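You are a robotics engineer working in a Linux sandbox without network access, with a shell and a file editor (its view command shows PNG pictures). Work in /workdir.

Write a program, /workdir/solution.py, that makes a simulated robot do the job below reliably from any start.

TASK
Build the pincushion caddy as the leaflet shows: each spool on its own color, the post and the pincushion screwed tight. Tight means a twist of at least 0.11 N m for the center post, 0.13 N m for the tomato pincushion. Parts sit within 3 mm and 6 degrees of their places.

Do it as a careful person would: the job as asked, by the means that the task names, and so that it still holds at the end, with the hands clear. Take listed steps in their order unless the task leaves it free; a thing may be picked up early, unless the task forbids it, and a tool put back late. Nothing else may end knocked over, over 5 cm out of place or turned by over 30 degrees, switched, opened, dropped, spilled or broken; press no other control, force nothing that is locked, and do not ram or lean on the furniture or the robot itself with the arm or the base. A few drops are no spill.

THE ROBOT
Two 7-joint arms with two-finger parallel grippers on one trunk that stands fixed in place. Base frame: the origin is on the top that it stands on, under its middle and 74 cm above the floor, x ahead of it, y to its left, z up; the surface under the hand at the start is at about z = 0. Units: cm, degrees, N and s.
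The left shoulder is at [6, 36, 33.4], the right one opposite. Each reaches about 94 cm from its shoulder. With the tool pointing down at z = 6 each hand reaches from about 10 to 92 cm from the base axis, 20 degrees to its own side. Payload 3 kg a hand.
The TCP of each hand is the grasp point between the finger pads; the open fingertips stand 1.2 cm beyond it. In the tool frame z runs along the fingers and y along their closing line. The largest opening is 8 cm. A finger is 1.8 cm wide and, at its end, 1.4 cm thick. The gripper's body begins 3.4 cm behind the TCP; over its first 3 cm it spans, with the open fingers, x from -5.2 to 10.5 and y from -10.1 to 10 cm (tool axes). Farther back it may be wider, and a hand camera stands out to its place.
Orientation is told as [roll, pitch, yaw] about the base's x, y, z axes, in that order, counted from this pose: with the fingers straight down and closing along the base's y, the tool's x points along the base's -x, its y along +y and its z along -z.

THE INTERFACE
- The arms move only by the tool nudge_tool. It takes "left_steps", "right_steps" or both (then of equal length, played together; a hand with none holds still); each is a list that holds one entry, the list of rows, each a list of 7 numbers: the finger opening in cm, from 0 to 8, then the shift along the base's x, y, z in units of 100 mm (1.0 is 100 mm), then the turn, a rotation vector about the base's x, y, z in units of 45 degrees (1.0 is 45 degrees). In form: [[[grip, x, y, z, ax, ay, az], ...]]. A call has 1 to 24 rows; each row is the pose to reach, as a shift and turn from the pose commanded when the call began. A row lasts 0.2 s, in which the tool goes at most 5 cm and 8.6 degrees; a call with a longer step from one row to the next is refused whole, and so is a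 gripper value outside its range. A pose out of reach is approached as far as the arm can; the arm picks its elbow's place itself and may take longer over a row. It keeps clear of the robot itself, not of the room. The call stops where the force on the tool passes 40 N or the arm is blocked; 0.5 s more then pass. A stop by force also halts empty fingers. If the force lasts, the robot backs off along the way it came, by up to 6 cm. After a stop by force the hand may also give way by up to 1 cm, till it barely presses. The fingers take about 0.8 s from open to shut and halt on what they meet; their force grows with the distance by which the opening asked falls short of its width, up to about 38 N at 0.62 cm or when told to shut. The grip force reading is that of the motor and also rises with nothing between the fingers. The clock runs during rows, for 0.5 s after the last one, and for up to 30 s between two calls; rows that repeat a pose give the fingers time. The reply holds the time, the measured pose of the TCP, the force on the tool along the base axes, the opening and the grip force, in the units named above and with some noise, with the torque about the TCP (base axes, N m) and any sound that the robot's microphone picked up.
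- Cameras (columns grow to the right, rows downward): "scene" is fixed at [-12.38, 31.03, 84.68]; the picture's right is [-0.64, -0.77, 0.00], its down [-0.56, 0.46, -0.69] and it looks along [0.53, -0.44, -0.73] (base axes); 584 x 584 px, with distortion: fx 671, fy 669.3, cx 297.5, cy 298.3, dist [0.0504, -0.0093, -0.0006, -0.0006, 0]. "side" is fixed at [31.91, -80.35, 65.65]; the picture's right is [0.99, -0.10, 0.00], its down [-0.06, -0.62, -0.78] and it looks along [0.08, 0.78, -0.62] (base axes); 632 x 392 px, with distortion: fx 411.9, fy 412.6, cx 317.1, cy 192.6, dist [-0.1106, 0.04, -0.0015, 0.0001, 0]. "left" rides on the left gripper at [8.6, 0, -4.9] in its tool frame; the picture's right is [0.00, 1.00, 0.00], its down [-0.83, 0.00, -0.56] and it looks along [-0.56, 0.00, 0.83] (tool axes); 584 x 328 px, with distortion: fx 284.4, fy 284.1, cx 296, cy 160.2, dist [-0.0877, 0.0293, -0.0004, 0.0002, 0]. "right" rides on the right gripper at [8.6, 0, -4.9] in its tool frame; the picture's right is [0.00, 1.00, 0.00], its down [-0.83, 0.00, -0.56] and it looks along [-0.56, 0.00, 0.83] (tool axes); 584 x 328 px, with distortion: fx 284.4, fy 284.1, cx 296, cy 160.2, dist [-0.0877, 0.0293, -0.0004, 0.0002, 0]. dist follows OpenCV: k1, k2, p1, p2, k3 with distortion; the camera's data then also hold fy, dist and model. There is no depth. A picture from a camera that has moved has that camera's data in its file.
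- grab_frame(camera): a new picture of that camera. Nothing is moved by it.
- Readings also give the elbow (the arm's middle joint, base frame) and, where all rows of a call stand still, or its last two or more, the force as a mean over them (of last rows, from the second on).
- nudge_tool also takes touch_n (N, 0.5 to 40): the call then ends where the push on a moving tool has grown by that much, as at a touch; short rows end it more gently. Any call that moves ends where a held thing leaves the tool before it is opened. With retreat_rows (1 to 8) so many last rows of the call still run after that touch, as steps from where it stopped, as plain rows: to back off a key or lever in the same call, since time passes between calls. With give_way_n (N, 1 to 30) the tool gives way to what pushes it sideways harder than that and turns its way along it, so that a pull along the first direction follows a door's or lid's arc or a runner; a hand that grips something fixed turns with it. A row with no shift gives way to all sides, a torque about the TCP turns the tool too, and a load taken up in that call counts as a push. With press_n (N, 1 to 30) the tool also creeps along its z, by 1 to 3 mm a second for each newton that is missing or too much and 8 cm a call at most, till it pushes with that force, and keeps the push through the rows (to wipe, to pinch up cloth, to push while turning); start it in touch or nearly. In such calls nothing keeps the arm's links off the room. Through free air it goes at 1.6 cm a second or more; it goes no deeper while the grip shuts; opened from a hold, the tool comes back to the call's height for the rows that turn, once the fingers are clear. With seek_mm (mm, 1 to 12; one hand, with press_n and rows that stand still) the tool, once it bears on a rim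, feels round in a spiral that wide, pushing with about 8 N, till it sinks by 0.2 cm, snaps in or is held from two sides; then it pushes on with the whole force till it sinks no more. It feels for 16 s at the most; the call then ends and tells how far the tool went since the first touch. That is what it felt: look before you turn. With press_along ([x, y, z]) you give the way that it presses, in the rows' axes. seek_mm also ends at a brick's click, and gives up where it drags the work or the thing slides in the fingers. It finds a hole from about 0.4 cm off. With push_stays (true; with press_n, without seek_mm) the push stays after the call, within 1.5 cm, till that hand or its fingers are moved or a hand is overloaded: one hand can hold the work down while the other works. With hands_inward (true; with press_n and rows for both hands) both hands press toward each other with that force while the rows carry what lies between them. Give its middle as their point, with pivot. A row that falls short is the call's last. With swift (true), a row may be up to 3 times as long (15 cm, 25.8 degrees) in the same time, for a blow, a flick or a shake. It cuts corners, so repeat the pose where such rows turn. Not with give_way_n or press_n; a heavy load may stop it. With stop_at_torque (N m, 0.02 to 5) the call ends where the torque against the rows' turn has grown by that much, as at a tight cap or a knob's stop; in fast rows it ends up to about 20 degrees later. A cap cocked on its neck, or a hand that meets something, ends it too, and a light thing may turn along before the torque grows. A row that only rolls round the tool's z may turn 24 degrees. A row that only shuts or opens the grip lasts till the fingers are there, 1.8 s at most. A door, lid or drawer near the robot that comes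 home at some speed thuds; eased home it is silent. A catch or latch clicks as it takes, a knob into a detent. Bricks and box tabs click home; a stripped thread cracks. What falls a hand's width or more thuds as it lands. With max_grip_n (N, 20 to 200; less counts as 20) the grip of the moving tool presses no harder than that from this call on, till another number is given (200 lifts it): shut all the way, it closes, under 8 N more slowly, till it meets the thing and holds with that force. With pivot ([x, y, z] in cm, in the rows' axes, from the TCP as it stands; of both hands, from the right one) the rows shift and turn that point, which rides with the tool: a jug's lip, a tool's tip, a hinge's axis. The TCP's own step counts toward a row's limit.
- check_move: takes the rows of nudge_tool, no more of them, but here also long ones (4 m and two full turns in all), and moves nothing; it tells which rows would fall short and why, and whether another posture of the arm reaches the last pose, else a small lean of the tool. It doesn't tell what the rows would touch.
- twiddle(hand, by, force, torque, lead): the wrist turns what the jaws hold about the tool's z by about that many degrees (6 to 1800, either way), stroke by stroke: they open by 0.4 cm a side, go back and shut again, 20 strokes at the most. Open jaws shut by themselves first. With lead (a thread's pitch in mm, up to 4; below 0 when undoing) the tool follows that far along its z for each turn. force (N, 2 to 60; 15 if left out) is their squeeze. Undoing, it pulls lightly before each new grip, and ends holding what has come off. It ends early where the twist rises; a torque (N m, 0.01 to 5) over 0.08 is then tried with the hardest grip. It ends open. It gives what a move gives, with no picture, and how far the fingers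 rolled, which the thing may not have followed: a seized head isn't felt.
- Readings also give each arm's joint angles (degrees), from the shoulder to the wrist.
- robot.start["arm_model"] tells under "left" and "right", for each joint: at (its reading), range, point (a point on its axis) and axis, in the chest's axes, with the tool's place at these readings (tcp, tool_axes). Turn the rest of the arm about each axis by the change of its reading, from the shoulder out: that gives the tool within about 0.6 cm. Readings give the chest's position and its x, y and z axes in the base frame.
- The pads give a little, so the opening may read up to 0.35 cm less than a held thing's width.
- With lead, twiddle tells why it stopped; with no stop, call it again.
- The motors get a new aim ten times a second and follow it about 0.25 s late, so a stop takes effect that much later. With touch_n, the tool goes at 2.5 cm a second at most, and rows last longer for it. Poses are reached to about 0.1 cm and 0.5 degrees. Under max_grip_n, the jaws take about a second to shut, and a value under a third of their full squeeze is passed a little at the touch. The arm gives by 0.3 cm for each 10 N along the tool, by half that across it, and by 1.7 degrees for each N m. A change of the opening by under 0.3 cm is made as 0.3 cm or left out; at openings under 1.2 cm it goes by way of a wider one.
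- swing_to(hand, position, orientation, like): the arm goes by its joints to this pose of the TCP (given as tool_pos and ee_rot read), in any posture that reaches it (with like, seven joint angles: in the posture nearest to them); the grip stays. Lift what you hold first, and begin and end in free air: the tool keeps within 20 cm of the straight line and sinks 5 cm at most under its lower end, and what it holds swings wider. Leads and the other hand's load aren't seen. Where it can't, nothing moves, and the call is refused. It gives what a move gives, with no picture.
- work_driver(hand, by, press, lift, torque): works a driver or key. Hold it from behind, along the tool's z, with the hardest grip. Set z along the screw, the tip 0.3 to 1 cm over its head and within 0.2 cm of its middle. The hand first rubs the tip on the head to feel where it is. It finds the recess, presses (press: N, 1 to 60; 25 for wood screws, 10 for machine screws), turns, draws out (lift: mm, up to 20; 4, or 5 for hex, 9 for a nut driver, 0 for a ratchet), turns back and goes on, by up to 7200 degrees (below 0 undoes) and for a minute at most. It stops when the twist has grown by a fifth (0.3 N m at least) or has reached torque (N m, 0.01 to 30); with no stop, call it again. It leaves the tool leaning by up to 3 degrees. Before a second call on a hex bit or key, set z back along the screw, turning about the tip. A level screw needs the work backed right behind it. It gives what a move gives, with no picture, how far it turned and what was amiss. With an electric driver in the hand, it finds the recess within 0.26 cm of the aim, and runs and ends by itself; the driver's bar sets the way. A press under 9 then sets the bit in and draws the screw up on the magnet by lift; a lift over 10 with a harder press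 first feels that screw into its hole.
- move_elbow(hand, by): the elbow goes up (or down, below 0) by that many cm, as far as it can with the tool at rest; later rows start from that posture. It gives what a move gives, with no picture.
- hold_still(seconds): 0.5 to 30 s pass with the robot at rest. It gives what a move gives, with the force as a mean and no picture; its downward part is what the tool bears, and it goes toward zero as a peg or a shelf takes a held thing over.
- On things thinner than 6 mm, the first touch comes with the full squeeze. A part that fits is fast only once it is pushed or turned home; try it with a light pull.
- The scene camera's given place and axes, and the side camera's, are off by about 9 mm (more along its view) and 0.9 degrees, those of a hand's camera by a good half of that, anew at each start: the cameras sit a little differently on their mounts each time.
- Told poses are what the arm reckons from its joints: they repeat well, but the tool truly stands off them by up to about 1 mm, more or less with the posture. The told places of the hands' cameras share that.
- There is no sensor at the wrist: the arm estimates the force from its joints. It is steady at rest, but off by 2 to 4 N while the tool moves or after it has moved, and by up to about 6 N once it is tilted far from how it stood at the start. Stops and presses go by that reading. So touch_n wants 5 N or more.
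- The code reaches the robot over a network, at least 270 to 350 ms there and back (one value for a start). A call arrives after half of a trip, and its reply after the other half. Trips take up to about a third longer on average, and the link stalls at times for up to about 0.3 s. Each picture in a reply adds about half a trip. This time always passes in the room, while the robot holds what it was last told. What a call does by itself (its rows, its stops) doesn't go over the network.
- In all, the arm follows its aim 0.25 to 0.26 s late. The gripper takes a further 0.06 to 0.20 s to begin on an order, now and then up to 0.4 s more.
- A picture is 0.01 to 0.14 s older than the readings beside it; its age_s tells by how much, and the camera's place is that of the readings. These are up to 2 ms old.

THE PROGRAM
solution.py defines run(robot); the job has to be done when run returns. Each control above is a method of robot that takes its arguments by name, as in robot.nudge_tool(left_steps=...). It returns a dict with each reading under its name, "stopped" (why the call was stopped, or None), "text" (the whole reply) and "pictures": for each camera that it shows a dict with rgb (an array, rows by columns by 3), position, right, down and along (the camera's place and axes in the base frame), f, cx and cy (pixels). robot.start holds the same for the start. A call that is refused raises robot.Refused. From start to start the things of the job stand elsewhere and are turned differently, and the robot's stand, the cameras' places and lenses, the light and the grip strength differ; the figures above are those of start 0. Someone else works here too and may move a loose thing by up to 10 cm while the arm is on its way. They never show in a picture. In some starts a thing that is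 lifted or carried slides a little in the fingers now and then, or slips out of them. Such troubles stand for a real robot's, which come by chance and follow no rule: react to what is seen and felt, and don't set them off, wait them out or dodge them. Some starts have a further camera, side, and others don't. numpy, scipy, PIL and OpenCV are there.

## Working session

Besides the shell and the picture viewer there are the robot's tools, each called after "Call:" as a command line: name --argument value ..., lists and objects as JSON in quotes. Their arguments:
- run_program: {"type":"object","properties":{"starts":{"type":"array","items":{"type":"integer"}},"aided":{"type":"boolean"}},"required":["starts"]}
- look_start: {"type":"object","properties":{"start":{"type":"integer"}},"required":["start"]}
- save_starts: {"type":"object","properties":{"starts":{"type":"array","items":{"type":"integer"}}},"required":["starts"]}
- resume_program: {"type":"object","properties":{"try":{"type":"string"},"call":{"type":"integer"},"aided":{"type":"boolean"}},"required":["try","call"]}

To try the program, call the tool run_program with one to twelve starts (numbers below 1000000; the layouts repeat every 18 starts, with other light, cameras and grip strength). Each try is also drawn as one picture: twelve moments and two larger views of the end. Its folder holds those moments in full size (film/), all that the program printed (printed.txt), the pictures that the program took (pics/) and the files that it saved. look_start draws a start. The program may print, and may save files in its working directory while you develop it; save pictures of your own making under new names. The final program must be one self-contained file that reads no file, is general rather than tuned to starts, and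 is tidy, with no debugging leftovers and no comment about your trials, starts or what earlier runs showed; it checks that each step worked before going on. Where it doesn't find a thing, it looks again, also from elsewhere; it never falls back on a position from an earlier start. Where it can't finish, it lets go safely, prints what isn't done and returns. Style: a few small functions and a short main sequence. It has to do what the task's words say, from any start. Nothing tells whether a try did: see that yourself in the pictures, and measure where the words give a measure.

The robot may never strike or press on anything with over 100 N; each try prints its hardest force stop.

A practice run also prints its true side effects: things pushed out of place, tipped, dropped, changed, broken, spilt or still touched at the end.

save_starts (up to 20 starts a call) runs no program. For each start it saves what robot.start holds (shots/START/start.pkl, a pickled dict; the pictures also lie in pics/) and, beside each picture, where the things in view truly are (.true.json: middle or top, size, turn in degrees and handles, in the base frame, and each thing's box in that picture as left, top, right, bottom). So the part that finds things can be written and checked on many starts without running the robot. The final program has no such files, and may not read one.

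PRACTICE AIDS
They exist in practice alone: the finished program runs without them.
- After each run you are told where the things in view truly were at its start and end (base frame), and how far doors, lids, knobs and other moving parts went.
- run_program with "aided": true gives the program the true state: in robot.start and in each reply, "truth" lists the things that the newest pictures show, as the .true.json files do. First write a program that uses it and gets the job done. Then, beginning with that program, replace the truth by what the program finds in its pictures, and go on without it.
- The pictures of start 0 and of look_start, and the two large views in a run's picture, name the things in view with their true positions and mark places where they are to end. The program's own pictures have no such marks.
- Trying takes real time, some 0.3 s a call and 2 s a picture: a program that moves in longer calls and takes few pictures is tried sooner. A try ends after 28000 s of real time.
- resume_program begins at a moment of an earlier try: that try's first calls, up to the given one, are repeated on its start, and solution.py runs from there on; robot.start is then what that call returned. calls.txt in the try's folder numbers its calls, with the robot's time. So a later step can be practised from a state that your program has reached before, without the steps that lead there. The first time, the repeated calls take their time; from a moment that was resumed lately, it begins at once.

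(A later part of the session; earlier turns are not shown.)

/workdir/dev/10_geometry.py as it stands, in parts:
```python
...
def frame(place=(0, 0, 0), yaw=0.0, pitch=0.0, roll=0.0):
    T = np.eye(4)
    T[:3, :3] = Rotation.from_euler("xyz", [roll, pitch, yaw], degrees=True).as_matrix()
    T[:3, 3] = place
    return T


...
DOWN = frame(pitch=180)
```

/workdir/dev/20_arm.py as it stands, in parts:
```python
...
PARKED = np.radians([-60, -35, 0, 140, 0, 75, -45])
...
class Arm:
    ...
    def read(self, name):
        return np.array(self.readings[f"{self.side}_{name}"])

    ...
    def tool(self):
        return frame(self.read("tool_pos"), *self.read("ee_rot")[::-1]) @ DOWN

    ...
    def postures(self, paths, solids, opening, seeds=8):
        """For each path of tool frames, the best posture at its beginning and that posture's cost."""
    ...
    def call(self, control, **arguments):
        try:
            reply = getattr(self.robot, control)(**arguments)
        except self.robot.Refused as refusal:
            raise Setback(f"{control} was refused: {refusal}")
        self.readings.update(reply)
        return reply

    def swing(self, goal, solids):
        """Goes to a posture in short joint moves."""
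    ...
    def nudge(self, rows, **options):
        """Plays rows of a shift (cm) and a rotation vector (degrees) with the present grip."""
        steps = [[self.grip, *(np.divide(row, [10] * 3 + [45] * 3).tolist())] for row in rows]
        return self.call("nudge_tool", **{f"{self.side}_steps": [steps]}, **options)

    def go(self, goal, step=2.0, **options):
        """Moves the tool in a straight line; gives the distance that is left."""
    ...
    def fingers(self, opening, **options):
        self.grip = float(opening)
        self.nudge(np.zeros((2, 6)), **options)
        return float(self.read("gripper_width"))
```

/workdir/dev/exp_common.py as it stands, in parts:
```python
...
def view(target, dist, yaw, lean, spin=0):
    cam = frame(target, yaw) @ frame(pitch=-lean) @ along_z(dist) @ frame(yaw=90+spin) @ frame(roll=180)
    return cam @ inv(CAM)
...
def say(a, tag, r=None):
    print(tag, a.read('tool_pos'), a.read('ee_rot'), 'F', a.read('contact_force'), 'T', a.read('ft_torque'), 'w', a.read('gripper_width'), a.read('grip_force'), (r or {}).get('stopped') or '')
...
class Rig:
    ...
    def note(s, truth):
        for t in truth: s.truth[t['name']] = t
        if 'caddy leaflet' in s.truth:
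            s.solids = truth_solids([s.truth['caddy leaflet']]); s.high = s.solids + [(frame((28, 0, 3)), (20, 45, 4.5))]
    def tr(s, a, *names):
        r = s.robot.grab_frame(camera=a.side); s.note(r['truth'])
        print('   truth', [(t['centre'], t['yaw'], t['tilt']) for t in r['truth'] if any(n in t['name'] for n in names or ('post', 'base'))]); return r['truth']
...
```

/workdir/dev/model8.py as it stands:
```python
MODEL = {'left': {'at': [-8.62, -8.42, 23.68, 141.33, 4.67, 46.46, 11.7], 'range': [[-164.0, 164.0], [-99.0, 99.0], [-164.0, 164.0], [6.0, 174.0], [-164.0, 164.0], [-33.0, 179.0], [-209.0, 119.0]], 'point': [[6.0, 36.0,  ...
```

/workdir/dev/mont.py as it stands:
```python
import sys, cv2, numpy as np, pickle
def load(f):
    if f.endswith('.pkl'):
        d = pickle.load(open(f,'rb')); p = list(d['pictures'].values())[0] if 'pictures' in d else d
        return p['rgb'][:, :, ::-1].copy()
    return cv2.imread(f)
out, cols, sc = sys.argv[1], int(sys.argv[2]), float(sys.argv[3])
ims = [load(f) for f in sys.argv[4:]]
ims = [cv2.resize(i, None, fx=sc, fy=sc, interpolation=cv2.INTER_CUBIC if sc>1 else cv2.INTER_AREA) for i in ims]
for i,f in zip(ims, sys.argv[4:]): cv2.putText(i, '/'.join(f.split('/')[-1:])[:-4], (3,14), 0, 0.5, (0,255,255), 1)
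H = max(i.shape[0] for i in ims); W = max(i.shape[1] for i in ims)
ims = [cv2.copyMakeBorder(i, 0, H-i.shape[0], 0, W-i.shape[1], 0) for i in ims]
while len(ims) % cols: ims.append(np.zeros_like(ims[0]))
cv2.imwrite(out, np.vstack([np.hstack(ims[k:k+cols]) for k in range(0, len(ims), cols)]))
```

Call:
resume_program --try "011_start8" --call 52 --aided true

```text
start 8: the program ran to its end; ended at 461 s after 63 calls; force stops 0; side effects: none; picture: runs/012_start8/film.png
truly, at the start (base frame, cm): silk spool middle [43.9, 12.9, 1.7], turned -179.0 degrees; silk spool middle [35.6, 38.0, 1.4], turned -173.0 degrees; silk spool middle [23.8, 20.6, 3.2], turned -64.0 degrees; silk spool middle [40.5, 22.5, 3.2], turned -77.0 degrees; petal plate middle [37.0, -15.7, 2.5], turned -94.0 degrees; center post middle [30.1, -23.5, 4.2], turned -46.0 degrees; tomato pincushion middle [21.6, -20.2, 3.1], turned 95.0 degrees; caddy leaflet middle [61.3, 8.1, 13.3], turned -88.0 degrees; caddy spool board middle [32.0, 25.5, 0.5], turned -90.0 degrees; caddy base middle [32.0, 6.0, 3.8], turned -90.0 degrees; caddy cutting mat middle [32.0, 6.0, 0.2], turned -90.0 degrees; caddy parts board middle [32.0, -15.8, 1.1], turned -94.0 degrees
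truly, at the end (base frame, cm): silk spool middle [43.9, 12.9, 1.7], turned -179.0 degrees; silk spool middle [35.6, 38.0, 1.4], turned -173.0 degrees; silk spool middle [28.9, 9.6, 3.8], turned -39.0 degrees; silk spool middle [34.6, 8.9, 3.8], turned -158.0 degrees; petal plate middle [31.4, 6.4, 6.6], turned -96.0 degrees; center post middle [31.4, 6.3, 4.9], turned -22.0 degrees; tomato pincushion middle [31.4, 6.3, 8.9], turned 109.0 degrees; caddy base middle [31.4, 6.4, 3.8], turned -97.0 degrees; caddy cutting mat middle [32.0, 6.1, 0.2], turned -90.0 degrees; caddy spool board middle [32.0, 25.5, 0.5], turned -90.0 degrees; caddy parts board middle [32.0, -15.8, 1.1], turned -94.0 degrees; caddy leaflet middle [61.3, 8.1, 13.3], turned -88.0 degrees
6 
   truth [([31.9, 6.1, 9.1], -90.0, 1), ([31.9, 6.1, 3.8], -90.0, 0)]
touch [31.94  6.09  6.93] [ -0.4   0.3 179.9] F [ 0.5 -1.2 -0.3] T [0.03 0.07 0.21] w 5.97 17.5 stopped in row 24 (right hand): the force on the tool changed by as much as was asked; the commanded pose now lies on the row's line, as far along as the tool got
   truth [([31.9, 6.1, 6.6], -90.0, 1), ([31.9, 6.1, 3.8], -90.0, 0)]
   truth [([31.9, 6.1, 6.6], -90.0, 0), ([31.9, 6.1, 3.8], -90.0, 0)]
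over -135 [ 40.  27.  35. 119. -24.  40. -45.] 0.47
   truth [([21.6, -20.2, 3.1], 95.0, 0)]
gripped [ 21.58 -20.23   3.31] [  -0.2   -0.1 -135. ] F [2.5 1.1 0.4] T [-0.1   0.26  0.09] w 5.32 16.3 
   truth [([21.6, -20.2, 3.1], 95.0, 0)]
   truth [([21.6, -20.1, 17.2], 95.0, 0)]
over -90 [ 25.  -6.  25. 157.   5.  28. -45.] 0.37
hover [31.92  6.08 11.04] [  0.    0.1 -90. ] F [ 2.  -0.9  1.2] T [0.08 0.28 0.14] w 5.32 16.2 
   truth [([31.9, 6.2, 10.9], 139.0, 1), ([31.9, 6.1, 3.8], -90.0, 0)]
touch [31.96  5.98  9.89] [ -0.3   0.1 -90.1] F [ 1.8 -2.9  0.9] T [-0.06  0.17  0.14] w 5.32 15.6 stopped in row 16 (left hand): the force on the tool changed by as much as was asked; the commanded pose now lies on the row's line, as far along as the tool got
   truth [([31.9, 6.1, 9.7], 139.0, 0), ([31.9, 6.1, 3.8], -90.0, 0)]
tw [31.72  6.23  9.58] [ 0.  -0.2 89.1] F [ 0.5  0.3 -0.9] T [0.   0.06 0.1 ] w 6.8 0.1 
    {'stopped': None, 'time_s': 351.9, 'fingers rolled': 900.0, 'strokes': 6}
    TEXT fingers rolled: 900.0 / strokes: 6
   truth [([31.6, 6.4, 6.6], -95.0, 0), ([31.6, 6.3, 4.9], -21.0, 0), ([31.6, 6.3, 9.4], -43.0, 0), ([31.6, 6.3, 3.8], -95.0, 0)]
tw [31.51  6.36  9.21] [-0.1 -0.2 88.2] F [ 1.   0.7 -0.5] T [-0.08  0.13  0.05] w 6.76 0.0 
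    {'stopped': None, 'time_s': 415.2, 'fingers rolled': 900.0, 'strokes': 6}
    TEXT fingers rolled: 900.0 / strokes: 6
   truth [([31.5, 6.4, 6.6], -96.0, 0), ([31.5, 6.3, 4.9], -22.0, 0), ([31.5, 6.3, 9.1], 136.0, 0), ([31.5, 6.3, 3.8], -96.0, 0)]
tw [31.49  6.34  9.05] [  -0.8    0.  -116.7] F [0.6 0.3 0.3] T [-0.01  0.13  0.11] w 6.76 0.1 the twist at the wrist rose to the torque asked for
    {'stopped': 'the twist at the wrist rose to the torque asked for', 'time_s': 460.2, 'fingers rolled': 374.0, 'strokes': 5}
    TEXT fingers rolled: 374.0 / strokes: 5 / stopped: the twist at the wrist rose to the torque asked for
   truth [([31.4, 6.4, 6.6], -96.0, 0), ([31.4, 6.3, 4.9], -22.0, 0), ([31.4, 6.3, 8.9], 109.0, 0), ([31.4, 6.4, 3.8], -97.0, 0)]
```

```bash
cd /workdir; cat runs/012*/printed.txt | cut -c1-200 | head -70
```

```text
over 105 [ 41.  25.  27. 117. -17.  42. -27.] 0.14
gripped [29.09 18.99  4.62] [ -0.5   0.  104.9] F [ 0.8 -1.8  0.2] T [0.01 0.08 0.04] w 2.96 18.1 
over 135 [ 28.  11.  34. 136. -11.  35. -64.] 0.17
hover [29.28  8.82 11.57] [ -0.2   0.  135.2] F [ 0.  -0.5  0. ] T [0.05 0.07 0.12] w 2.96 17.7 
   truth [([43.9, 12.9, 1.7], -179.0, 90), ([35.6, 38.0, 1.4], -173.0, 90), ([29.3, 8.7, 10.1], -30.0, 0), ([34.7, 9.0, 3.8], -152.0, 0), ([31.9, 6.1, 3.8], -90.0, 0), ([32.0, 25.5, 0.5], -90.0, 0)]
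touch [29.29  8.77 10.92] [ -0.2   0.  135.2] F [-0.6 -0.5 -0.5] T [-0.01 -0.11  0.21] w 2.96 17.9 stopped in row 4 (right hand): the force on the tool changed by as much as was asked; the commanded p
   truth [([43.9, 12.9, 1.7], -179.0, 90), ([35.6, 38.0, 1.4], -173.0, 90), ([29.4, 8.7, 9.5], -30.0, 0), ([34.7, 9.0, 3.8], -152.0, 0), ([31.9, 6.1, 3.8], -90.0, 0), ([32.0, 25.5, 0.5], -90.0, 0)]
   truth [([43.9, 12.9, 1.7], -179.0, 90), ([35.6, 38.0, 1.4], -173.0, 90), ([29.1, 9.0, 3.8], -32.0, 0), ([34.7, 9.0, 3.8], -152.0, 0), ([31.9, 6.1, 3.8], -90.0, 0), ([32.0, 25.5, 0.5], -90.0, 0)]
over 176 [  -2.   -6.   37.  162.    9.   24. -149.] 0.63
   truth [([37.0, -15.7, 2.5], -94.0, 0)]
   truth [([37.0, -15.7, 2.5], -94.0, 0)]
gripped [ 36.95 -15.79   2.81] [  0.2  -0.1 175.9] F [ 0.9 -0.6 -1.5] T [0.   0.01 0.12] w 6.0 18.0 
   truth [([36.9, -15.8, 2.5], -94.0, 0)]
   truth [([37.0, -15.6, 16.6], -94.0, 0)]
over 180 [  25.   13.   32.  138.  -13.   31. -112.] 0.2
hover [31.87  6.13  9.45] [ -0.4   0.3 179.9] F [-1.1 -1.5 -1.7] T [ 0.13 -0.04  0.18] w 6.0 17.6 
   truth [([31.9, 6.1, 9.1], -90.0, 1), ([31.9, 6.1, 3.8], -90.0, 0)]
touch [31.94  6.09  6.93] [ -0.4   0.3 179.9] F [ 0.5 -1.2 -0.3] T [0.03 0.07 0.21] w 5.97 17.5 stopped in row 24 (right hand): the force on the tool changed by as much as was asked; the commanded pos
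   truth [([31.9, 6.1, 6.6], -90.0, 1), ([31.9, 6.1, 3.8], -90.0, 0)]
   truth [([31.9, 6.1, 6.6], -90.0, 0), ([31.9, 6.1, 3.8], -90.0, 0)]
over -135 [ 40.  27.  35. 119. -24.  40. -45.] 0.47
   truth [([21.6, -20.2, 3.1], 95.0, 0)]
gripped [ 21.58 -20.23   3.31] [  -0.2   -0.1 -135. ] F [2.5 1.1 0.4] T [-0.1   0.26  0.09] w 5.32 16.3 
   truth [([21.6, -20.2, 3.1], 95.0, 0)]
   truth [([21.6, -20.1, 17.2], 95.0, 0)]
over -90 [ 25.  -6.  25. 157.   5.  28. -45.] 0.37
hover [31.92  6.08 11.04] [  0.    0.1 -90. ] F [ 2.  -0.9  1.2] T [0.08 0.28 0.14] w 5.32 16.2 
   truth [([31.9, 6.2, 10.9], 139.0, 1), ([31.9, 6.1, 3.8], -90.0, 0)]
touch [31.96  5.98  9.89] [ -0.3   0.1 -90.1] F [ 1.8 -2.9  0.9] T [-0.06  0.17  0.14] w 5.32 15.6 stopped in row 16 (left hand): the force on the tool changed by as much as was asked; the commanded p
   truth [([31.9, 6.1, 9.7], 139.0, 0), ([31.9, 6.1, 3.8], -90.0, 0)]
tw [31.72  6.23  9.58] [ 0.  -0.2 89.1] F [ 0.5  0.3 -0.9] T [0.   0.06 0.1 ] w 6.8 0.1 
    {'stopped': None, 'time_s': 351.9, 'fingers rolled': 900.0, 'strokes': 6}
    TEXT fingers rolled: 900.0 / strokes: 6
   truth [([31.6, 6.4, 6.6], -95.0, 0), ([31.6, 6.3, 4.9], -21.0, 0), ([31.6, 6.3, 9.4], -43.0, 0), ([31.6, 6.3, 3.8], -95.0, 0)]
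tw [31.51  6.36  9.21] [-0.1 -0.2 88.2] F [ 1.   0.7 -0.5] T [-0.08  0.13  0.05] w 6.76 0.0 
    {'stopped': None, 'time_s': 415.2, 'fingers rolled': 900.0, 'strokes': 6}
    TEXT fingers rolled: 900.0 / strokes: 6
   truth [([31.5, 6.4, 6.6], -96.0, 0), ([31.5, 6.3, 4.9], -22.0, 0), ([31.5, 6.3, 9.1], 136.0, 0), ([31.5, 6.3, 3.8], -96.0, 0)]
tw [31.49  6.34  9.05] [  -0.8    0.  -116.7] F [0.6 0.3 0.3] T [-0.01  0.13  0.11] w 6.76 0.1 the twist at the wrist rose to the torque asked for
    {'stopped': 'the twist at the wrist rose to the torque asked for', 'time_s': 460.2, 'fingers rolled': 374.0, 'strokes': 5}
    TEXT fingers rolled: 374.0 / strokes: 5 / stopped: the twist at the wrist rose to the torque asked for
   truth [([31.4, 6.4, 6.6], -96.0, 0), ([31.4, 6.3, 4.9], -22.0, 0), ([31.4, 6.3, 8.9], 109.0, 0), ([31.4, 6.4, 3.8], -97.0, 0)]
```

```bash
cd /workdir; tail -10 runs/012*/calls.txt; cat > dev/exp5.py <<'E'

def run(robot):
    if 'arm_model' not in robot.start: robot.start['arm_model'] = MODEL
    s = Rig(robot); L, R = s.L, s.R; T = s.truth
    a = L; a.grip = 0
    home = frame((31.93, 6.1, 9.9), -90) @ DOWN
    print(np.degrees(a.joints))
    turned = 0
    for k in range(18):
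        a.fingers(6.6)
        a.go(frame((0, 0, -turned / 360 * 0.125)) @ home @ frame(yaw=-80)); 
        a.fingers(0, max_grip_n=20)
        y0 = a.read('ee_rot')[2]
        r = a.nudge([(0, 0, 0, 0, 0, -10 * k) for k in range(1, 17)], press_n=8, stop_at_torque=0.2); say(a, 'turn', r)
        turned += (y0 - a.read('ee_rot')[2]) % 360
        s.tr(a, 'tomato', 'base')
        if r['stopped'] and turned > 2000: break
    print(turned)
    a.fingers(6.6); a.go(frame((0, 0, -turned / 360 * 0.125)) @ home @ frame(yaw=-80));  a.fingers(0, max_grip_n=200)
    def step(d, **o):
        r = a.nudge([(0, 0, 0, 0, 0, d)] * 3, **o); t = robot.grab_frame(camera='left')['truth']; T = {x['name']: x for x in t}
        print(d, 'yaw', a.read('ee_rot')[2], 'z', a.read('tool_pos')[2], 'F', a.read('contact_force'), 'T', a.read('ft_torque'), 'tom', T['tomato pincushion']['yaw'], 'base', T['caddy base']['yaw'], T['caddy cutting mat']['yaw'], r['stopped'] or '', [l for l in r['text'].splitlines() if 'sound' in l or 'crack' in l or 'heard' in l])
    for k in range(8): step(-2)
    for k in range(8): step(-2, press_n=20)
E
cat dev/10_geometry.py dev/20_arm.py dev/exp_common.py dev/model8.py dev/exp5.py > solution.py
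```

```text
106 292.8 s hold_still
107 293.1 s grab_frame
108 297.5 s nudge_tool
109 297.9 s grab_frame
110 351.9 s twiddle
111 352.3 s grab_frame
112 415.2 s twiddle
113 415.6 s grab_frame
114 460.2 s twiddle
115 460.8 s grab_frame
```

Call:
resume_program --try "012_start8" --call 108 --aided true

```text
start 8: the program ran to its end; ended at 547 s after 105 calls; force stops 0; side effects: caddy tomato is still touched; picture: runs/013_start8/film.png
truly, at the start (base frame, cm): silk spool middle [43.9, 12.9, 1.7], turned -179.0 degrees; silk spool middle [35.6, 38.0, 1.4], turned -173.0 degrees; silk spool middle [23.8, 20.6, 3.2], turned -64.0 degrees; silk spool middle [40.5, 22.5, 3.2], turned -77.0 degrees; petal plate middle [37.0, -15.7, 2.5], turned -94.0 degrees; center post middle [30.1, -23.5, 4.2], turned -46.0 degrees; tomato pincushion middle [21.6, -20.2, 3.1], turned 95.0 degrees; caddy leaflet middle [61.3, 8.1, 13.3], turned -88.0 degrees; caddy spool board middle [32.0, 25.5, 0.5], turned -90.0 degrees; caddy base middle [32.0, 6.0, 3.8], turned -90.0 degrees; caddy cutting mat middle [32.0, 6.0, 0.2], turned -90.0 degrees; caddy parts board middle [32.0, -15.8, 1.1], turned -94.0 degrees
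truly, at the end (base frame, cm): silk spool middle [44.2, 12.8, 1.7], turned -180.0 degrees; silk spool middle [35.6, 38.0, 1.4], turned -173.0 degrees; silk spool middle [29.2, 9.3, 3.8], turned -37.0 degrees; silk spool middle [34.8, 8.9, 3.8], turned -156.0 degrees; petal plate middle [31.8, 6.3, 6.6], turned -95.0 degrees; center post middle [31.8, 6.2, 4.9], turned -20.0 degrees; tomato pincushion middle [31.8, 6.2, 8.9], turned 95.0 degrees; caddy base middle [31.8, 6.2, 3.8], turned -95.0 degrees; caddy cutting mat middle [32.2, 6.0, 0.1], turned -91.0 degrees; caddy spool board middle [32.0, 25.5, 0.5], turned -90.0 degrees; caddy parts board middle [32.0, -15.8, 1.1], turned -94.0 degrees; caddy leaflet middle [61.3, 8.1, 13.3], turned -88.0 degrees
0.19  0.03] w 5.32 16.1 
   truth [([32.0, 6.3, 9.2], 142.0, 1), ([31.9, 6.3, 3.9], -92.0, 1)]
turn [31.95  5.98  9.34] [  -0.5   -0.6 -169.9] F [-10.4   1.5   7.3] T [-0.06  0.31  0.12] w 5.43 16.8 
   truth [([32.3, 6.0, 9.2], -19.0, 1), ([32.2, 6.0, 3.9], -90.0, 1)]
turn [32.14  6.09  9.24] [   0.2    0.1 -170.1] F [-9.  -1.4  5.7] T [0.17 0.09 0.03] w 5.36 16.1 
   truth [([32.3, 6.1, 9.1], -179.0, 0), ([32.3, 6.1, 3.8], -90.0, 0)]
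turn [32.44  6.08  9.14] [  -0.2    0.1 -169.7] F [7.3 1.9 5.1] T [-0.08  0.04 -0.04] w 5.28 15.3 
   truth [([32.2, 6.0, 9.0], 22.0, 0), ([32.2, 6.0, 3.8], -90.0, 0)]
turn [32.18  6.    8.97] [   0.6   -0.2 -169.9] F [13.6 -0.1  8.2] T [-0.16  0.38  0.04] w 5.43 15.9 
   truth [([31.6, 5.9, 9.0], -138.0, 1), ([31.7, 5.9, 3.8], -87.0, 1)]
turn [31.75  6.26  8.91] [   0.6    0.1 -104.9] F [ 0.   0.  -0.1] T [ 0.02  0.13 -0.11] w 5.36 16.1 stopped in row 11 (left hand): the torque grew by the amount asked; the commanded pose is now the measured one
   truth [([31.6, 5.8, 8.9], 126.0, 0), ([31.6, 5.8, 3.8], -88.0, 0)]
2173.0
-2 yaw -11.6 z 9.24 F [ 0.  -6.7  2.2] T [0.03 0.41 0.19] tom 125.0 base -89.0 -90.0  []
-2 yaw -13.6 z 9.22 F [-1.3 -4.3  2. ] T [0.06 0.3  0.24] tom 123.0 base -89.0 -90.0  []
-2 yaw -15.6 z 9.22 F [-1.8 -2.5  2.1] T [0.1  0.08 0.16] tom 121.0 base -90.0 -90.0  []
-2 yaw -17.4 z 9.21 F [-1.  -2.9  1. ] T [0.2  0.07 0.17] tom 119.0 base -90.0 -90.0  []
-2 yaw -19.5 z 9.24 F [-2.5 -2.7  2.6] T [0.24 0.14 0.25] tom 117.0 base -91.0 -90.0  []
-2 yaw -21.3 z 9.24 F [-0.2 -2.6  1.4] T [0.35 0.05 0.28] tom 115.0 base -91.0 -90.0  []
-2 yaw -23.2 z 9.24 F [-0.4 -2.9  1.7] T [0.41 0.01 0.33] tom 113.0 base -91.0 -90.0  []
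-2 yaw -25.3 z 9.21 F [-3.7  1.7  3.1] T [ 0.44 -0.14  0.38] tom 111.0 base -93.0 -90.0  []
-2 yaw -27.2 z 9.19 F [-5.1  4.3 18.5] T [0.48 0.01 0.55] tom 109.0 base -93.0 -90.0  []
-2 yaw -29.2 z 9.21 F [-4.7  4.8 18.1] T [ 0.41 -0.01  0.49] tom 107.0 base -93.0 -90.0  []
-2 yaw -31.2 z 9.21 F [-5.1  4.6 18.8] T [ 0.48 -0.07  0.53] tom 105.0 base -94.0 -90.0  []
-2 yaw -33.1 z 9.21 F [-4.7  1.7 17.8] T [0.41 0.04 0.55] tom 103.0 base -94.0 -90.0  []
-2 yaw -34.9 z 9.18 F [-4.7  2.6 17.9] T [0.11 0.01 0.57] tom 101.0 base -94.0 -90.0  []
-2 yaw -36.7 z 9.17 F [-3.   3.5 20.1] T [0.15 0.02 0.63] tom 99.0 base -94.0 -90.0  []
-2 yaw -38.6 z 9.17 F [-2.4  4.2 20.7] T [0.14 0.04 0.7 ] tom 97.0 base -94.0 -91.0  []
-2 yaw -40.8 z 9.17 F [-1.3  1.4 19.6] T [0.14 0.07 0.75] tom 95.0 base -94.0 -91.0  []
```

```bash
cd /workdir; cat runs/013*/printed.txt | cut -c1-170 | head -70
```

```text
[ 22.9   5.   24.8 156.5  -5.9  19.3 -36.8]
turn [32.01  6.04  9.82] [  -0.1   -0.1 -169.7] F [-0.1  1.4  8.8] T [-0.01  0.3   0.06] w 5.4 16.3 
   truth [([31.9, 6.0, 9.6], -21.0, 0), ([31.9, 6.1, 3.8], -90.0, 0)]
turn [32.03  6.08  9.55] [   0.2    0.2 -170.1] F [ 2.  -0.3  9.6] T [ 0.06  0.23 -0.09] w 5.36 16.5 
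   truth [([31.9, 6.1, 9.6], 179.0, 0), ([31.9, 6.1, 3.8], -90.0, 0)]
turn [32.07  6.1   9.47] [   0.1    0.  -169.8] F [ 8.4 -1.6  4.6] T [-0.15  0.19  0.09] w 5.36 16.1 
   truth [([31.8, 6.0, 9.5], 20.0, 0), ([31.9, 6.0, 3.8], -90.0, 0)]
turn [32.02  6.02  9.39] [   0.     0.2 -169.8] F [12.2 -2.5  8.7] T [0.09 0.4  0.09] w 5.43 15.8 
   truth [([31.7, 6.0, 9.5], -139.0, 0), ([31.7, 6.0, 3.8], -90.0, 0)]
turn [31.94  6.06  9.3 ] [   0.1   -0.1 -170.4] F [ 8.7 -2.5  5.5] T [-0.15  0.15 -0.02] w 5.36 15.8 
   truth [([31.6, 6.0, 9.4], 60.0, 0), ([31.7, 6.0, 3.8], -91.0, 0)]
turn [31.79  6.09  9.32] [   0.1    0.1 -170.1] F [ 7.2 -2.5  4.4] T [ 0.1   0.23 -0.09] w 5.32 16.1 
   truth [([31.6, 6.1, 9.4], -99.0, 0), ([31.6, 6.0, 3.8], -91.0, 0)]
turn [31.76  6.12  9.27] [   0.     0.2 -170. ] F [-1.  -3.1 10.8] T [-0.14  0.02  0.07] w 5.43 15.8 
   truth [([31.7, 6.1, 9.3], 102.0, 0), ([31.7, 6.1, 3.8], -91.0, 0)]
turn [31.7   6.15  9.15] [  -0.1    0.2 -170.2] F [-5.  -1.8  9.5] T [ 0.06  0.19 -0.02] w 5.36 16.2 
   truth [([31.8, 6.2, 9.2], -59.0, 0), ([31.7, 6.2, 3.8], -91.0, 0)]
turn [31.74  6.26  9.22] [  -0.4   -0.1 -170.1] F [-11.4   1.6   8. ] T [-0.17 -0.19  0.03] w 5.32 16.1 
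   truth [([32.0, 6.3, 9.2], 142.0, 1), ([31.9, 6.3, 3.9], -92.0, 1)]
turn [31.95  5.98  9.34] [  -0.5   -0.6 -169.9] F [-10.4   1.5   7.3] T [-0.06  0.31  0.12] w 5.43 16.8 
   truth [([32.3, 6.0, 9.2], -19.0, 1), ([32.2, 6.0, 3.9], -90.0, 1)]
turn [32.14  6.09  9.24] [   0.2    0.1 -170.1] F [-9.  -1.4  5.7] T [0.17 0.09 0.03] w 5.36 16.1 
   truth [([32.3, 6.1, 9.1], -179.0, 0), ([32.3, 6.1, 3.8], -90.0, 0)]
turn [32.44  6.08  9.14] [  -0.2    0.1 -169.7] F [7.3 1.9 5.1] T [-0.08  0.04 -0.04] w 5.28 15.3 
   truth [([32.2, 6.0, 9.0], 22.0, 0), ([32.2, 6.0, 3.8], -90.0, 0)]
turn [32.18  6.    8.97] [   0.6   -0.2 -169.9] F [13.6 -0.1  8.2] T [-0.16  0.38  0.04] w 5.43 15.9 
   truth [([31.6, 5.9, 9.0], -138.0, 1), ([31.7, 5.9, 3.8], -87.0, 1)]
turn [31.75  6.26  8.91] [   0.6    0.1 -104.9] F [ 0.   0.  -0.1] T [ 0.02  0.13 -0.11] w 5.36 16.1 stopped in row 11 (left hand): the torque grew by the amount asked; t
   truth [([31.6, 5.8, 8.9], 126.0, 0), ([31.6, 5.8, 3.8], -88.0, 0)]
2173.0
-2 yaw -11.6 z 9.24 F [ 0.  -6.7  2.2] T [0.03 0.41 0.19] tom 125.0 base -89.0 -90.0  []
-2 yaw -13.6 z 9.22 F [-1.3 -4.3  2. ] T [0.06 0.3  0.24] tom 123.0 base -89.0 -90.0  []
-2 yaw -15.6 z 9.22 F [-1.8 -2.5  2.1] T [0.1  0.08 0.16] tom 121.0 base -90.0 -90.0  []
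-2 yaw -17.4 z 9.21 F [-1.  -2.9  1. ] T [0.2  0.07 0.17] tom 119.0 base -90.0 -90.0  []
-2 yaw -19.5 z 9.24 F [-2.5 -2.7  2.6] T [0.24 0.14 0.25] tom 117.0 base -91.0 -90.0  []
-2 yaw -21.3 z 9.24 F [-0.2 -2.6  1.4] T [0.35 0.05 0.28] tom 115.0 base -91.0 -90.0  []
-2 yaw -23.2 z 9.24 F [-0.4 -2.9  1.7] T [0.41 0.01 0.33] tom 113.0 base -91.0 -90.0  []
-2 yaw -25.3 z 9.21 F [-3.7  1.7  3.1] T [ 0.44 -0.14  0.38] tom 111.0 base -93.0 -90.0  []
-2 yaw -27.2 z 9.19 F [-5.1  4.3 18.5] T [0.48 0.01 0.55] tom 109.0 base -93.0 -90.0  []
-2 yaw -29.2 z 9.21 F [-4.7  4.8 18.1] T [ 0.41 -0.01  0.49] tom 107.0 base -93.0 -90.0  []
-2 yaw -31.2 z 9.21 F [-5.1  4.6 18.8] T [ 0.48 -0.07  0.53] tom 105.0 base -94.0 -90.0  []
-2 yaw -33.1 z 9.21 F [-4.7  1.7 17.8] T [0.41 0.04 0.55] tom 103.0 base -94.0 -90.0  []
-2 yaw -34.9 z 9.18 F [-4.7  2.6 17.9] T [0.11 0.01 0.57] tom 101.0 base -94.0 -90.0  []
-2 yaw -36.7 z 9.17 F [-3.   3.5 20.1] T [0.15 0.02 0.63] tom 99.0 base -94.0 -90.0  []
-2 yaw -38.6 z 9.17 F [-2.4  4.2 20.7] T [0.14 0.04 0.7 ] tom 97.0 base -94.0 -91.0  []
-2 yaw -40.8 z 9.17 F [-1.3  1.4 19.6] T [0.14 0.07 0.75] tom 95.0 base -94.0 -91.0  []
```

```bash
cd /workdir; cat > dev/exp5.py <<'E'

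def run(robot):
    if 'arm_model' not in robot.start: robot.start['arm_model'] = MODEL
    s = Rig(robot); L, R = s.L, s.R; T = s.truth
    a = L; a.grip = 0
    for k in range(30):
        a.fingers(6.4); t0 = a.read('ft_torque')[2]
        if k: print('     twist', round(t1 - t0, 3))
        a.nudge([(0, 0, 0, 0, 0, done * k / 4) for k in range(1, 5)]) if k else 0
        p0 = a.read('tool_pos')
        a.fingers(0, max_grip_n=20)
        y0 = a.read('ee_rot')[2]
        r = a.nudge([(0, 0, -0.125 * 6 * k / 360, 0, 0, -6 * k) for k in range(1, 16)], stop_at_torque=0.22); print(p0, end=' '); say(a, 'turn', r)
        done = (y0 - a.read('ee_rot')[2]) % 360 if r['stopped'] else 90
        t1 = a.read('ft_torque')[2]
        if k % 3 == 0 or k > 22: s.tr(a, 'tomato', 'base')
        if r['stopped']: break
    a.fingers(0, max_grip_n=200)
    for k in range(5):
        a.fingers(0); a.nudge([(0, 0, 0, 0, 0, -d) for d in (1, 2, 3, 3, 3)]); say(a, 'tight'); t1 = a.read('ft_torque')[2]
        a.call('hold_still', seconds=1); t2 = a.read('ft_torque')[2]
        a.fingers(6.4); t0 = a.read('ft_torque')[2];  a.call('hold_still', seconds=1); print('     twist', t1, t2, t0, a.read('ft_torque')[2]); s.tr(a, 'tomato', 'base')
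E
cat dev/10_geometry.py dev/20_arm.py dev/exp_common.py dev/model8.py dev/exp5.py > solution.py
```

```text
(no output)
```

Call:
resume_program --try "012_start8" --call 108 --aided true

```text
start 8: the program ran to its end; ended at 593 s after 140 calls; force stops 0; side effects: none; picture: runs/014_start8/film.png
truly, at the start (base frame, cm): silk spool middle [43.9, 12.9, 1.7], turned -179.0 degrees; silk spool middle [35.6, 38.0, 1.4], turned -173.0 degrees; silk spool middle [23.8, 20.6, 3.2], turned -64.0 degrees; silk spool middle [40.5, 22.5, 3.2], turned -77.0 degrees; petal plate middle [37.0, -15.7, 2.5], turned -94.0 degrees; center post middle [30.1, -23.5, 4.2], turned -46.0 degrees; tomato pincushion middle [21.6, -20.2, 3.1], turned 95.0 degrees; caddy leaflet middle [61.3, 8.1, 13.3], turned -88.0 degrees; caddy spool board middle [32.0, 25.5, 0.5], turned -90.0 degrees; caddy base middle [32.0, 6.0, 3.8], turned -90.0 degrees; caddy cutting mat middle [32.0, 6.0, 0.2], turned -90.0 degrees; caddy parts board middle [32.0, -15.8, 1.1], turned -94.0 degrees
truly, at the end (base frame, cm): silk spool middle [43.9, 12.8, 1.7], turned -179.0 degrees; silk spool middle [35.6, 38.0, 1.4], turned -173.0 degrees; silk spool middle [29.1, 9.0, 3.8], turned -33.0 degrees; silk spool middle [34.7, 9.0, 3.8], turned -152.0 degrees; petal plate middle [31.9, 6.1, 6.6], turned -91.0 degrees; center post middle [31.9, 6.1, 4.9], turned -16.0 degrees; tomato pincushion middle [31.9, 6.1, 8.9], turned 112.0 degrees; caddy base middle [31.9, 6.1, 3.8], turned -91.0 degrees; caddy cutting mat middle [31.9, 6.0, 0.2], turned -90.0 degrees; caddy spool board middle [32.0, 25.5, 0.5], turned -90.0 degrees; caddy parts board middle [32.0, -15.8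, 1.1], turned -94.0 degrees; caddy leaflet middle [61.3, 8.1, 13.3], turned -88.0 degrees
.28 15.4 
     twist -0.03
[31.92  6.09  9.36] turn [31.94  6.1   9.32] [  -0.4    0.2 -179.7] F [0.4 0.8 0. ] T [-0.14 -0.02 -0.03] w 5.28 16.5 
     twist -0.02
[31.96  6.13  9.33] turn [31.97  6.07  9.29] [  -0.4    0.3 -179.9] F [ 2.6 -0.5  0. ] T [ 0.    0.28 -0.07] w 5.28 15.5 
   truth [([31.9, 6.1, 9.1], -132.0, 0), ([31.9, 6.1, 3.8], -90.0, 0)]
     twist -0.01
[31.97  6.11  9.29] turn [31.98  6.06  9.25] [  -0.3    0.2 -179.8] F [ 0.3 -1.   1.1] T [0.06 0.11 0.09] w 5.28 15.6 
     twist 0.03
[31.89  6.09  9.28] turn [31.9   6.08  9.25] [  -0.4    0.2 -179.8] F [ 0.6  0.4 -0.9] T [ 0.03  0.02 -0.04] w 5.28 15.9 
     twist -0.02
[31.92  6.1   9.27] turn [31.94  6.08  9.23] [  -0.3    0.1 -179.9] F [ 1.  -1.5  1.7] T [0.15 0.23 0.08] w 5.28 16.2 
   truth [([31.9, 6.1, 9.0], -42.0, 0), ([31.9, 6.1, 3.8], -90.0, 0)]
     twist -0.01
[31.98  6.1   9.28] turn [31.95  6.08  9.24] [  -0.3    0.1 -179.8] F [ 1.5 -0.1  0.2] T [-0.03  0.21 -0.07] w 5.28 16.3 
     twist -0.02
[31.98  6.07  9.17] turn [31.93  6.06  9.15] [  -0.3    0.  -179.8] F [ 1.5 -1.   0.4] T [0.16 0.21 0.  ] w 5.28 16.6 
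   truth [([31.9, 6.1, 8.9], 138.0, 0), ([31.9, 6.1, 3.8], -90.0, 0)]
     twist -0.03
[31.94  6.05  9.18] turn [31.93  6.05  9.17] [  -0.2    0.1 -102.1] F [2.8 0.9 0.3] T [-0.08  0.26 -0.03] w 5.28 17.0 stopped in row 3 (left hand): the torque grew by the amount asked; the commanded pose is now the measured one
   truth [([31.9, 6.1, 8.9], 126.0, 0), ([31.9, 6.1, 3.8], -90.0, 0)]
tight [31.93  6.05  9.17] [  -0.2    0.1 -104.4] F [ 3.3 -0.3  0.3] T [0.08 0.34 0.31] w 5.28 26.1 
     twist 0.31 0.23 0.13 0.14
   truth [([31.9, 6.1, 8.9], 124.0, 0), ([31.9, 6.1, 3.8], -90.0, 0)]
tight [31.93  6.05  9.17] [  -0.2    0.1 -107.2] F [ 2.1 -0.6 -0.3] T [0.05 0.23 0.28] w 5.28 26.5 
     twist 0.28 0.21 0.11 0.12
   truth [([31.9, 6.1, 8.9], 121.0, 0), ([31.9, 6.1, 3.8], -90.0, 0)]
tight [31.94  6.05  9.17] [  -0.2    0.1 -110.2] F [ 2.3 -1.2 -0.5] T [0.09 0.29 0.29] w 5.28 26.8 
     twist 0.29 0.19 0.08 0.07
   truth [([31.9, 6.1, 8.9], 118.0, 0), ([31.9, 6.1, 3.8], -90.0, 0)]
tight [31.94  6.06  9.16] [  -0.2    0.1 -113.3] F [ 0.8 -0.7 -0.7] T [0.07 0.15 0.32] w 5.28 26.8 
     twist 0.32 0.2 0.08 0.08
   truth [([31.9, 6.1, 8.9], 115.0, 0), ([31.9, 6.1, 3.8], -90.0, 0)]
tight [31.94  6.06  9.16] [  -0.1    0.1 -116.3] F [ 0.7 -0.2 -0.5] T [0.   0.09 0.38] w 5.28 26.9 
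     twist 0.38 0.24 0.06 0.07
   truth [([31.9, 6.1, 8.9], 112.0, 0), ([31.9, 6.1, 3.8], -91.0, 0)]
```

```bash
cd /workdir; cat runs/014*/printed.txt | cut -c1-150 | head -70
```

```text
[31.92  6.1   9.87] turn [31.95  6.08  9.85] [  -0.4    0.2 -179.9] F [ 1.6 -0.3  0.4] T [0.05 0.13 0.13] w 5.32 16.2 
   truth [([31.9, 6.1, 9.7], 49.0, 0), ([31.9, 6.1, 3.8], -90.0, 0)]
     twist 0.01
[31.88  6.08  9.88] turn [31.91  6.09  9.84] [  -0.4    0.2 -179.7] F [ 1.6 -0.2 -0.7] T [0.12 0.14 0.1 ] w 5.32 16.4 
     twist -0.01
[31.94  6.13  9.75] turn [31.98  6.08  9.73] [  -0.4    0.2 -179.9] F [ 2.6 -0.3  0.5] T [-0.11  0.29 -0.02] w 5.32 15.8 
     twist 0.03
[31.94  6.08  9.75] turn [31.96  6.08  9.71] [ -0.4   0.2 179.9] F [ 1.  -0.2  0. ] T [0.04 0.12 0.06] w 5.32 16.4 
   truth [([31.9, 6.1, 9.6], 139.0, 0), ([31.9, 6.1, 3.8], -90.0, 0)]
     twist -0.01
[31.97  6.09  9.82] turn [31.97  6.08  9.77] [  -0.4    0.2 -179.7] F [ 2.4 -0.5  0.2] T [ 0.04  0.16 -0.15] w 5.28 16.3 
     twist 0.0
[31.93  6.13  9.78] turn [31.96  6.11  9.74] [  -0.4    0.4 -179.9] F [ 2.3 -0.7 -0.1] T [0.25 0.36 0.08] w 5.28 16.1 
     twist 0.0
[32.    6.07  9.74] turn [31.92  6.07  9.69] [  -0.2    0.3 -179.7] F [ 1.1 -0.9 -0.4] T [0.08 0.19 0.01] w 5.28 16.1 
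   truth [([31.9, 6.1, 9.5], -132.0, 0), ([31.9, 6.1, 3.8], -90.0, 0)]
     twist -0.02
[31.99  6.05  9.7 ] turn [31.91  6.08  9.65] [  -0.1    0.3 -179.9] F [ 1.6 -1.8  1.3] T [0.23 0.24 0.02] w 5.28 16.9 
     twist 0.01
[31.91  6.12  9.64] turn [31.99  6.08  9.61] [  -0.2    0.2 -179.8] F [ 3.4 -1.1  1.6] T [0.09 0.44 0.03] w 5.28 16.4 
     twist 0.0
[31.97  6.11  9.6 ] turn [31.96  6.08  9.56] [  -0.4    0.2 -179.8] F [ 2.2 -0.9  1. ] T [0.12 0.25 0.06] w 5.28 15.9 
   truth [([31.9, 6.1, 9.4], -41.0, 0), ([31.9, 6.1, 3.8], -90.0, 0)]
     twist -0.01
[31.91  6.1   9.54] turn [31.94  6.08  9.5 ] [ -0.4   0.3 180. ] F [2.4 0.  1.1] T [-0.1   0.25  0.02] w 5.28 16.0 
     twist -0.01
[31.87  6.11  9.58] turn [31.94  6.08  9.55] [ -0.2   0.2 180. ] F [ 0.9 -1.   0.5] T [ 0.11  0.13 -0.07] w 5.28 16.1 
     twist 0.01
[31.92  6.1   9.53] turn [31.96  6.08  9.49] [  -0.1    0.2 -179.8] F [ 1.1  0.4 -0.5] T [0.   0.16 0.09] w 5.28 16.3 
   truth [([31.9, 6.1, 9.3], 48.0, 0), ([31.9, 6.1, 3.8], -90.0, 0)]
     twist -0.01
[31.94  6.09  9.48] turn [31.98  6.07  9.44] [  -0.1    0.2 -179.9] F [ 1.1 -0.5  0.5] T [-0.01  0.16 -0.06] w 5.28 16.4 
     twist 0.01
[31.98  6.09  9.43] turn [31.96  6.09  9.39] [  -0.1    0.1 -179.9] F [ 0.9  1.1 -1.2] T [-0.1   0.08 -0.04] w 5.28 16.3 
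     twist 0.0
[31.97  6.11  9.44] turn [31.95  6.08  9.39] [   0.     0.1 -179.8] F [0.6 0.4 0.2] T [-0.09  0.17  0.06] w 5.28 15.7 
   truth [([31.9, 6.1, 9.2], 138.0, 0), ([31.9, 6.1, 3.8], -90.0, 0)]
     twist -0.03
[31.94  6.12  9.38] turn [31.99  6.09  9.36] [  -0.4    0.3 -179.8] F [ 0.4  1.  -0.1] T [-0.12  0.01  0.07] w 5.28 15.4 
     twist -0.03
[31.92  6.09  9.36] turn [31.94  6.1   9.32] [  -0.4    0.2 -179.7] F [0.4 0.8 0. ] T [-0.14 -0.02 -0.03] w 5.28 16.5 
     twist -0.02
[31.96  6.13  9.33] turn [31.97  6.07  9.29] [  -0.4    0.3 -179.9] F [ 2.6 -0.5  0. ] T [ 0.    0.28 -0.07] w 5.28 15.5 
   truth [([31.9, 6.1, 9.1], -132.0, 0), ([31.9, 6.1, 3.8], -90.0, 0)]
     twist -0.01
[31.97  6.11  9.29] turn [31.98  6.06  9.25] [  -0.3    0.2 -179.8] F [ 0.3 -1.   1.1] T [0.06 0.11 0.09] w 5.28 15.6 
     twist 0.03
[31.89  6.09  9.28] turn [31.9   6.08  9.25] [  -0.4    0.2 -179.8] F [ 0.6  0.4 -0.9] T [ 0.03  0.02 -0.04] w 5.28 15.9 
     twist -0.02
[31.92  6.1   9.27] turn [31.94  6.08  9.23] [  -0.3    0.1 -179.9] F [ 1.  -1.5  1.7] T [0.15 0.23 0.08] w 5.28 16.2 
   truth [([31.9, 6.1, 9.0], -42.0, 0), ([31.9, 6.1, 3.8], -90.0, 0)]
     twist -0.01
[31.98  6.1   9.28] turn [31.95  6.08  9.24] [  -0.3    0.1 -179.8] F [ 1.5 -0.1  0.2] T [-0.03  0.21 -0.07] w 5.28 16.3 
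     twist -0.02
[31.98  6.07  9.17] turn [31.93  6.06  9.15] [  -0.3    0.  -179.8] F [ 1.5 -1.   0.4] T [0.16 0.21 0.  ] w 5.28 16.6 
   truth [([31.9, 6.1, 8.9], 138.0, 0), ([31.9, 6.1, 3.8], -90.0, 0)]
     twist -0.03
[31.94  6.05  9.18] turn [31.93  6.05  9.17] [  -0.2    0.1 -102.1] F [2.8 0.9 0.3] T [-0.08  0.26 -0.03] w 5.28 17.0 stopped in row 3 (left hand): th
   truth [([31.9, 6.1, 8.9], 126.0, 0), ([31.9, 6.1, 3.8], -90.0, 0)]
tight [31.93  6.05  9.17] [  -0.2    0.1 -104.4] F [ 3.3 -0.3  0.3] T [0.08 0.34 0.31] w 5.28 26.1 
     twist 0.31 0.23 0.13 0.14
   truth [([31.9, 6.1, 8.9], 124.0, 0), ([31.9, 6.1, 3.8], -90.0, 0)]
tight [31.93  6.05  9.17] [  -0.2    0.1 -107.2] F [ 2.1 -0.6 -0.3] T [0.05 0.23 0.28] w 5.28 26.5 
     twist 0.28 0.21 0.11 0.12
   truth [([31.9, 6.1, 8.9], 121.0, 0), ([31.9, 6.1, 3.8], -90.0, 0)]
tight [31.94  6.05  9.17] [  -0.2    0.1 -110.2] F [ 2.3 -1.2 -0.5] T [0.09 0.29 0.29] w 5.28 26.8 
     twist 0.29 0.19 0.08 0.07
   truth [([31.9, 6.1, 8.9], 118.0, 0), ([31.9, 6.1, 3.8], -90.0, 0)]
tight [31.94  6.06  9.16] [  -0.2    0.1 -113.3] F [ 0.8 -0.7 -0.7] T [0.07 0.15 0.32] w 5.28 26.8 
     twist 0.32 0.2 0.08 0.08
```

```bash
cd /workdir; python3 dev/mont.py view/a.png 6 0.5 $(for i in $(seq 0 17); do echo shots/$i/pics/000_scene.png; done)
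```

```text
(no output)
```

View /workdir/view/a.png

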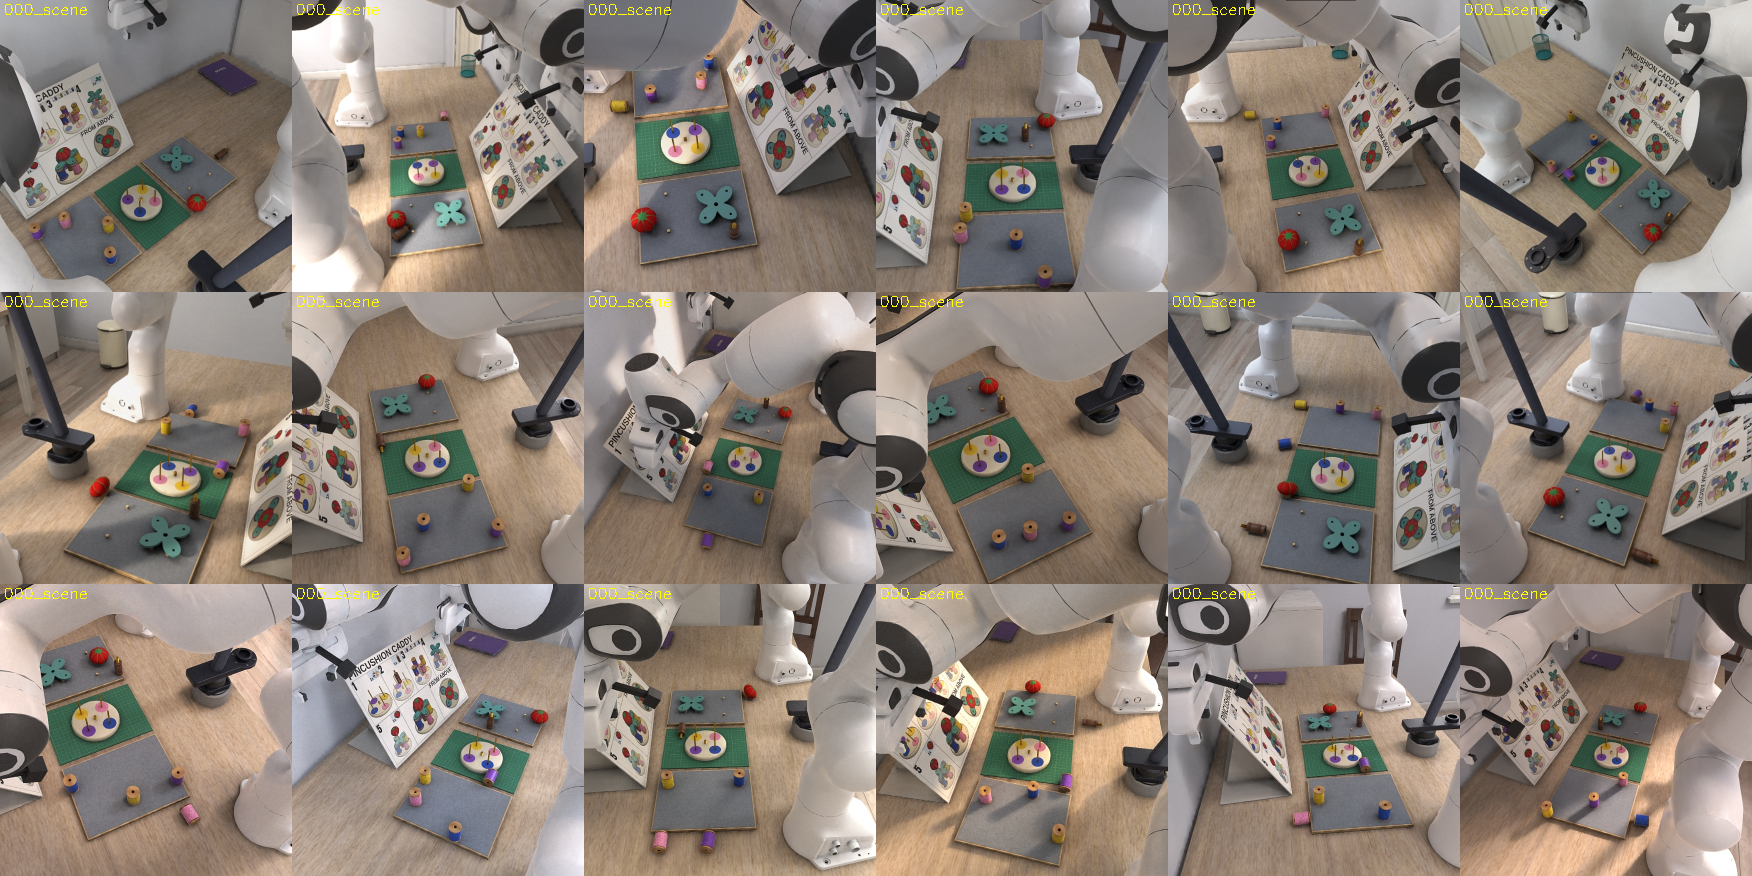

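```bash
cd /workdir; cat > dev/collect.py <<'E'

def run(robot):
    s = Rig(robot); L, R = s.L, s.R; T = s.truth; log = []
    cam = {}
    for a in (L, R):
        p = robot.start['pictures'][a.side]; told = frame(p['position']); told[:3, :3] = np.transpose([p['right'], p['down'], p['along']])
        cam[a.side] = inv(a.tool) @ told
    def snap(a, tag):
        a.call('hold_still', seconds=0.5); r = robot.grab_frame(camera=a.side); s.note(r['truth'])
        log.append(dict(tag=tag, pic=r['pictures'][a.side], side=a.side, tool=a.tool, width=float(a.read('gripper_width')), q={x.side: x.joints for x in (L, R)}, truth=r['truth']))
    def look(a, tag, target, dist, leans, solids, yaws=(-15, 0, 15)):
        tools = np.array([[view(target, dist, y, l)] for y in yaws for l in leans])
        q, c = a.postures(tools, solids, 0, 8); k = c.argmin()
        if not np.isfinite(c[k]): print('no', tag, target); return
        a.swing(q[k], solids); snap(a, tag)
    blind = [(frame((40, 0, 0)), (28, 60, 28)), (frame((max(L.tool[0, 3], R.tool[0, 3]) + 26, 0, 0)), (10, 200, 200))]
    for a in (L, R): a.grip = 0; a.go(frame((0, 0, 42 - a.tool[2, 3])) @ a.tool, 3)
    for a in (L, R):
        a.other.swing(PARKED, blind if a is L else s.high)
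        look(a, 'first', (30, 0, 0), 50, (15,), blind if a is L else s.high, (0,))
        b = np.array(T['caddy base']['centre'][:2] + [1.7])
        paths = np.array([[frame(b + (d, d * (-1 if a is L else 1), h), y + r) @ DOWN for r, h in ((0, 18), (0, 12), (80, 12), (160, 12), (240, 12))] for y in range(0, 360, 30) for d in (0, 2, 4)])
        q, c = a.postures(paths, s.high, 0, 8); k = (c + np.tile((0, 0.2, 0.5), 12)).argmin(); print(a.side, k % 3, c[k].round(2), end=' ')
        a.swing(q[k], s.high)
        for t in paths[k]: a.go(t); snap(a, 'cal')
        for dy in (-22, 0, 22): look(a, 'survey', b + (-3, dy, -1.7), 40, (10,), s.high)
    pickle.dump(dict(log=log, cam=cam, truth=s.truth), open('log.pkl', 'wb'))
E
cat dev/10_geometry.py dev/20_arm.py dev/exp_common.py dev/collect.py > solution.py
```

```text
(no output)
```

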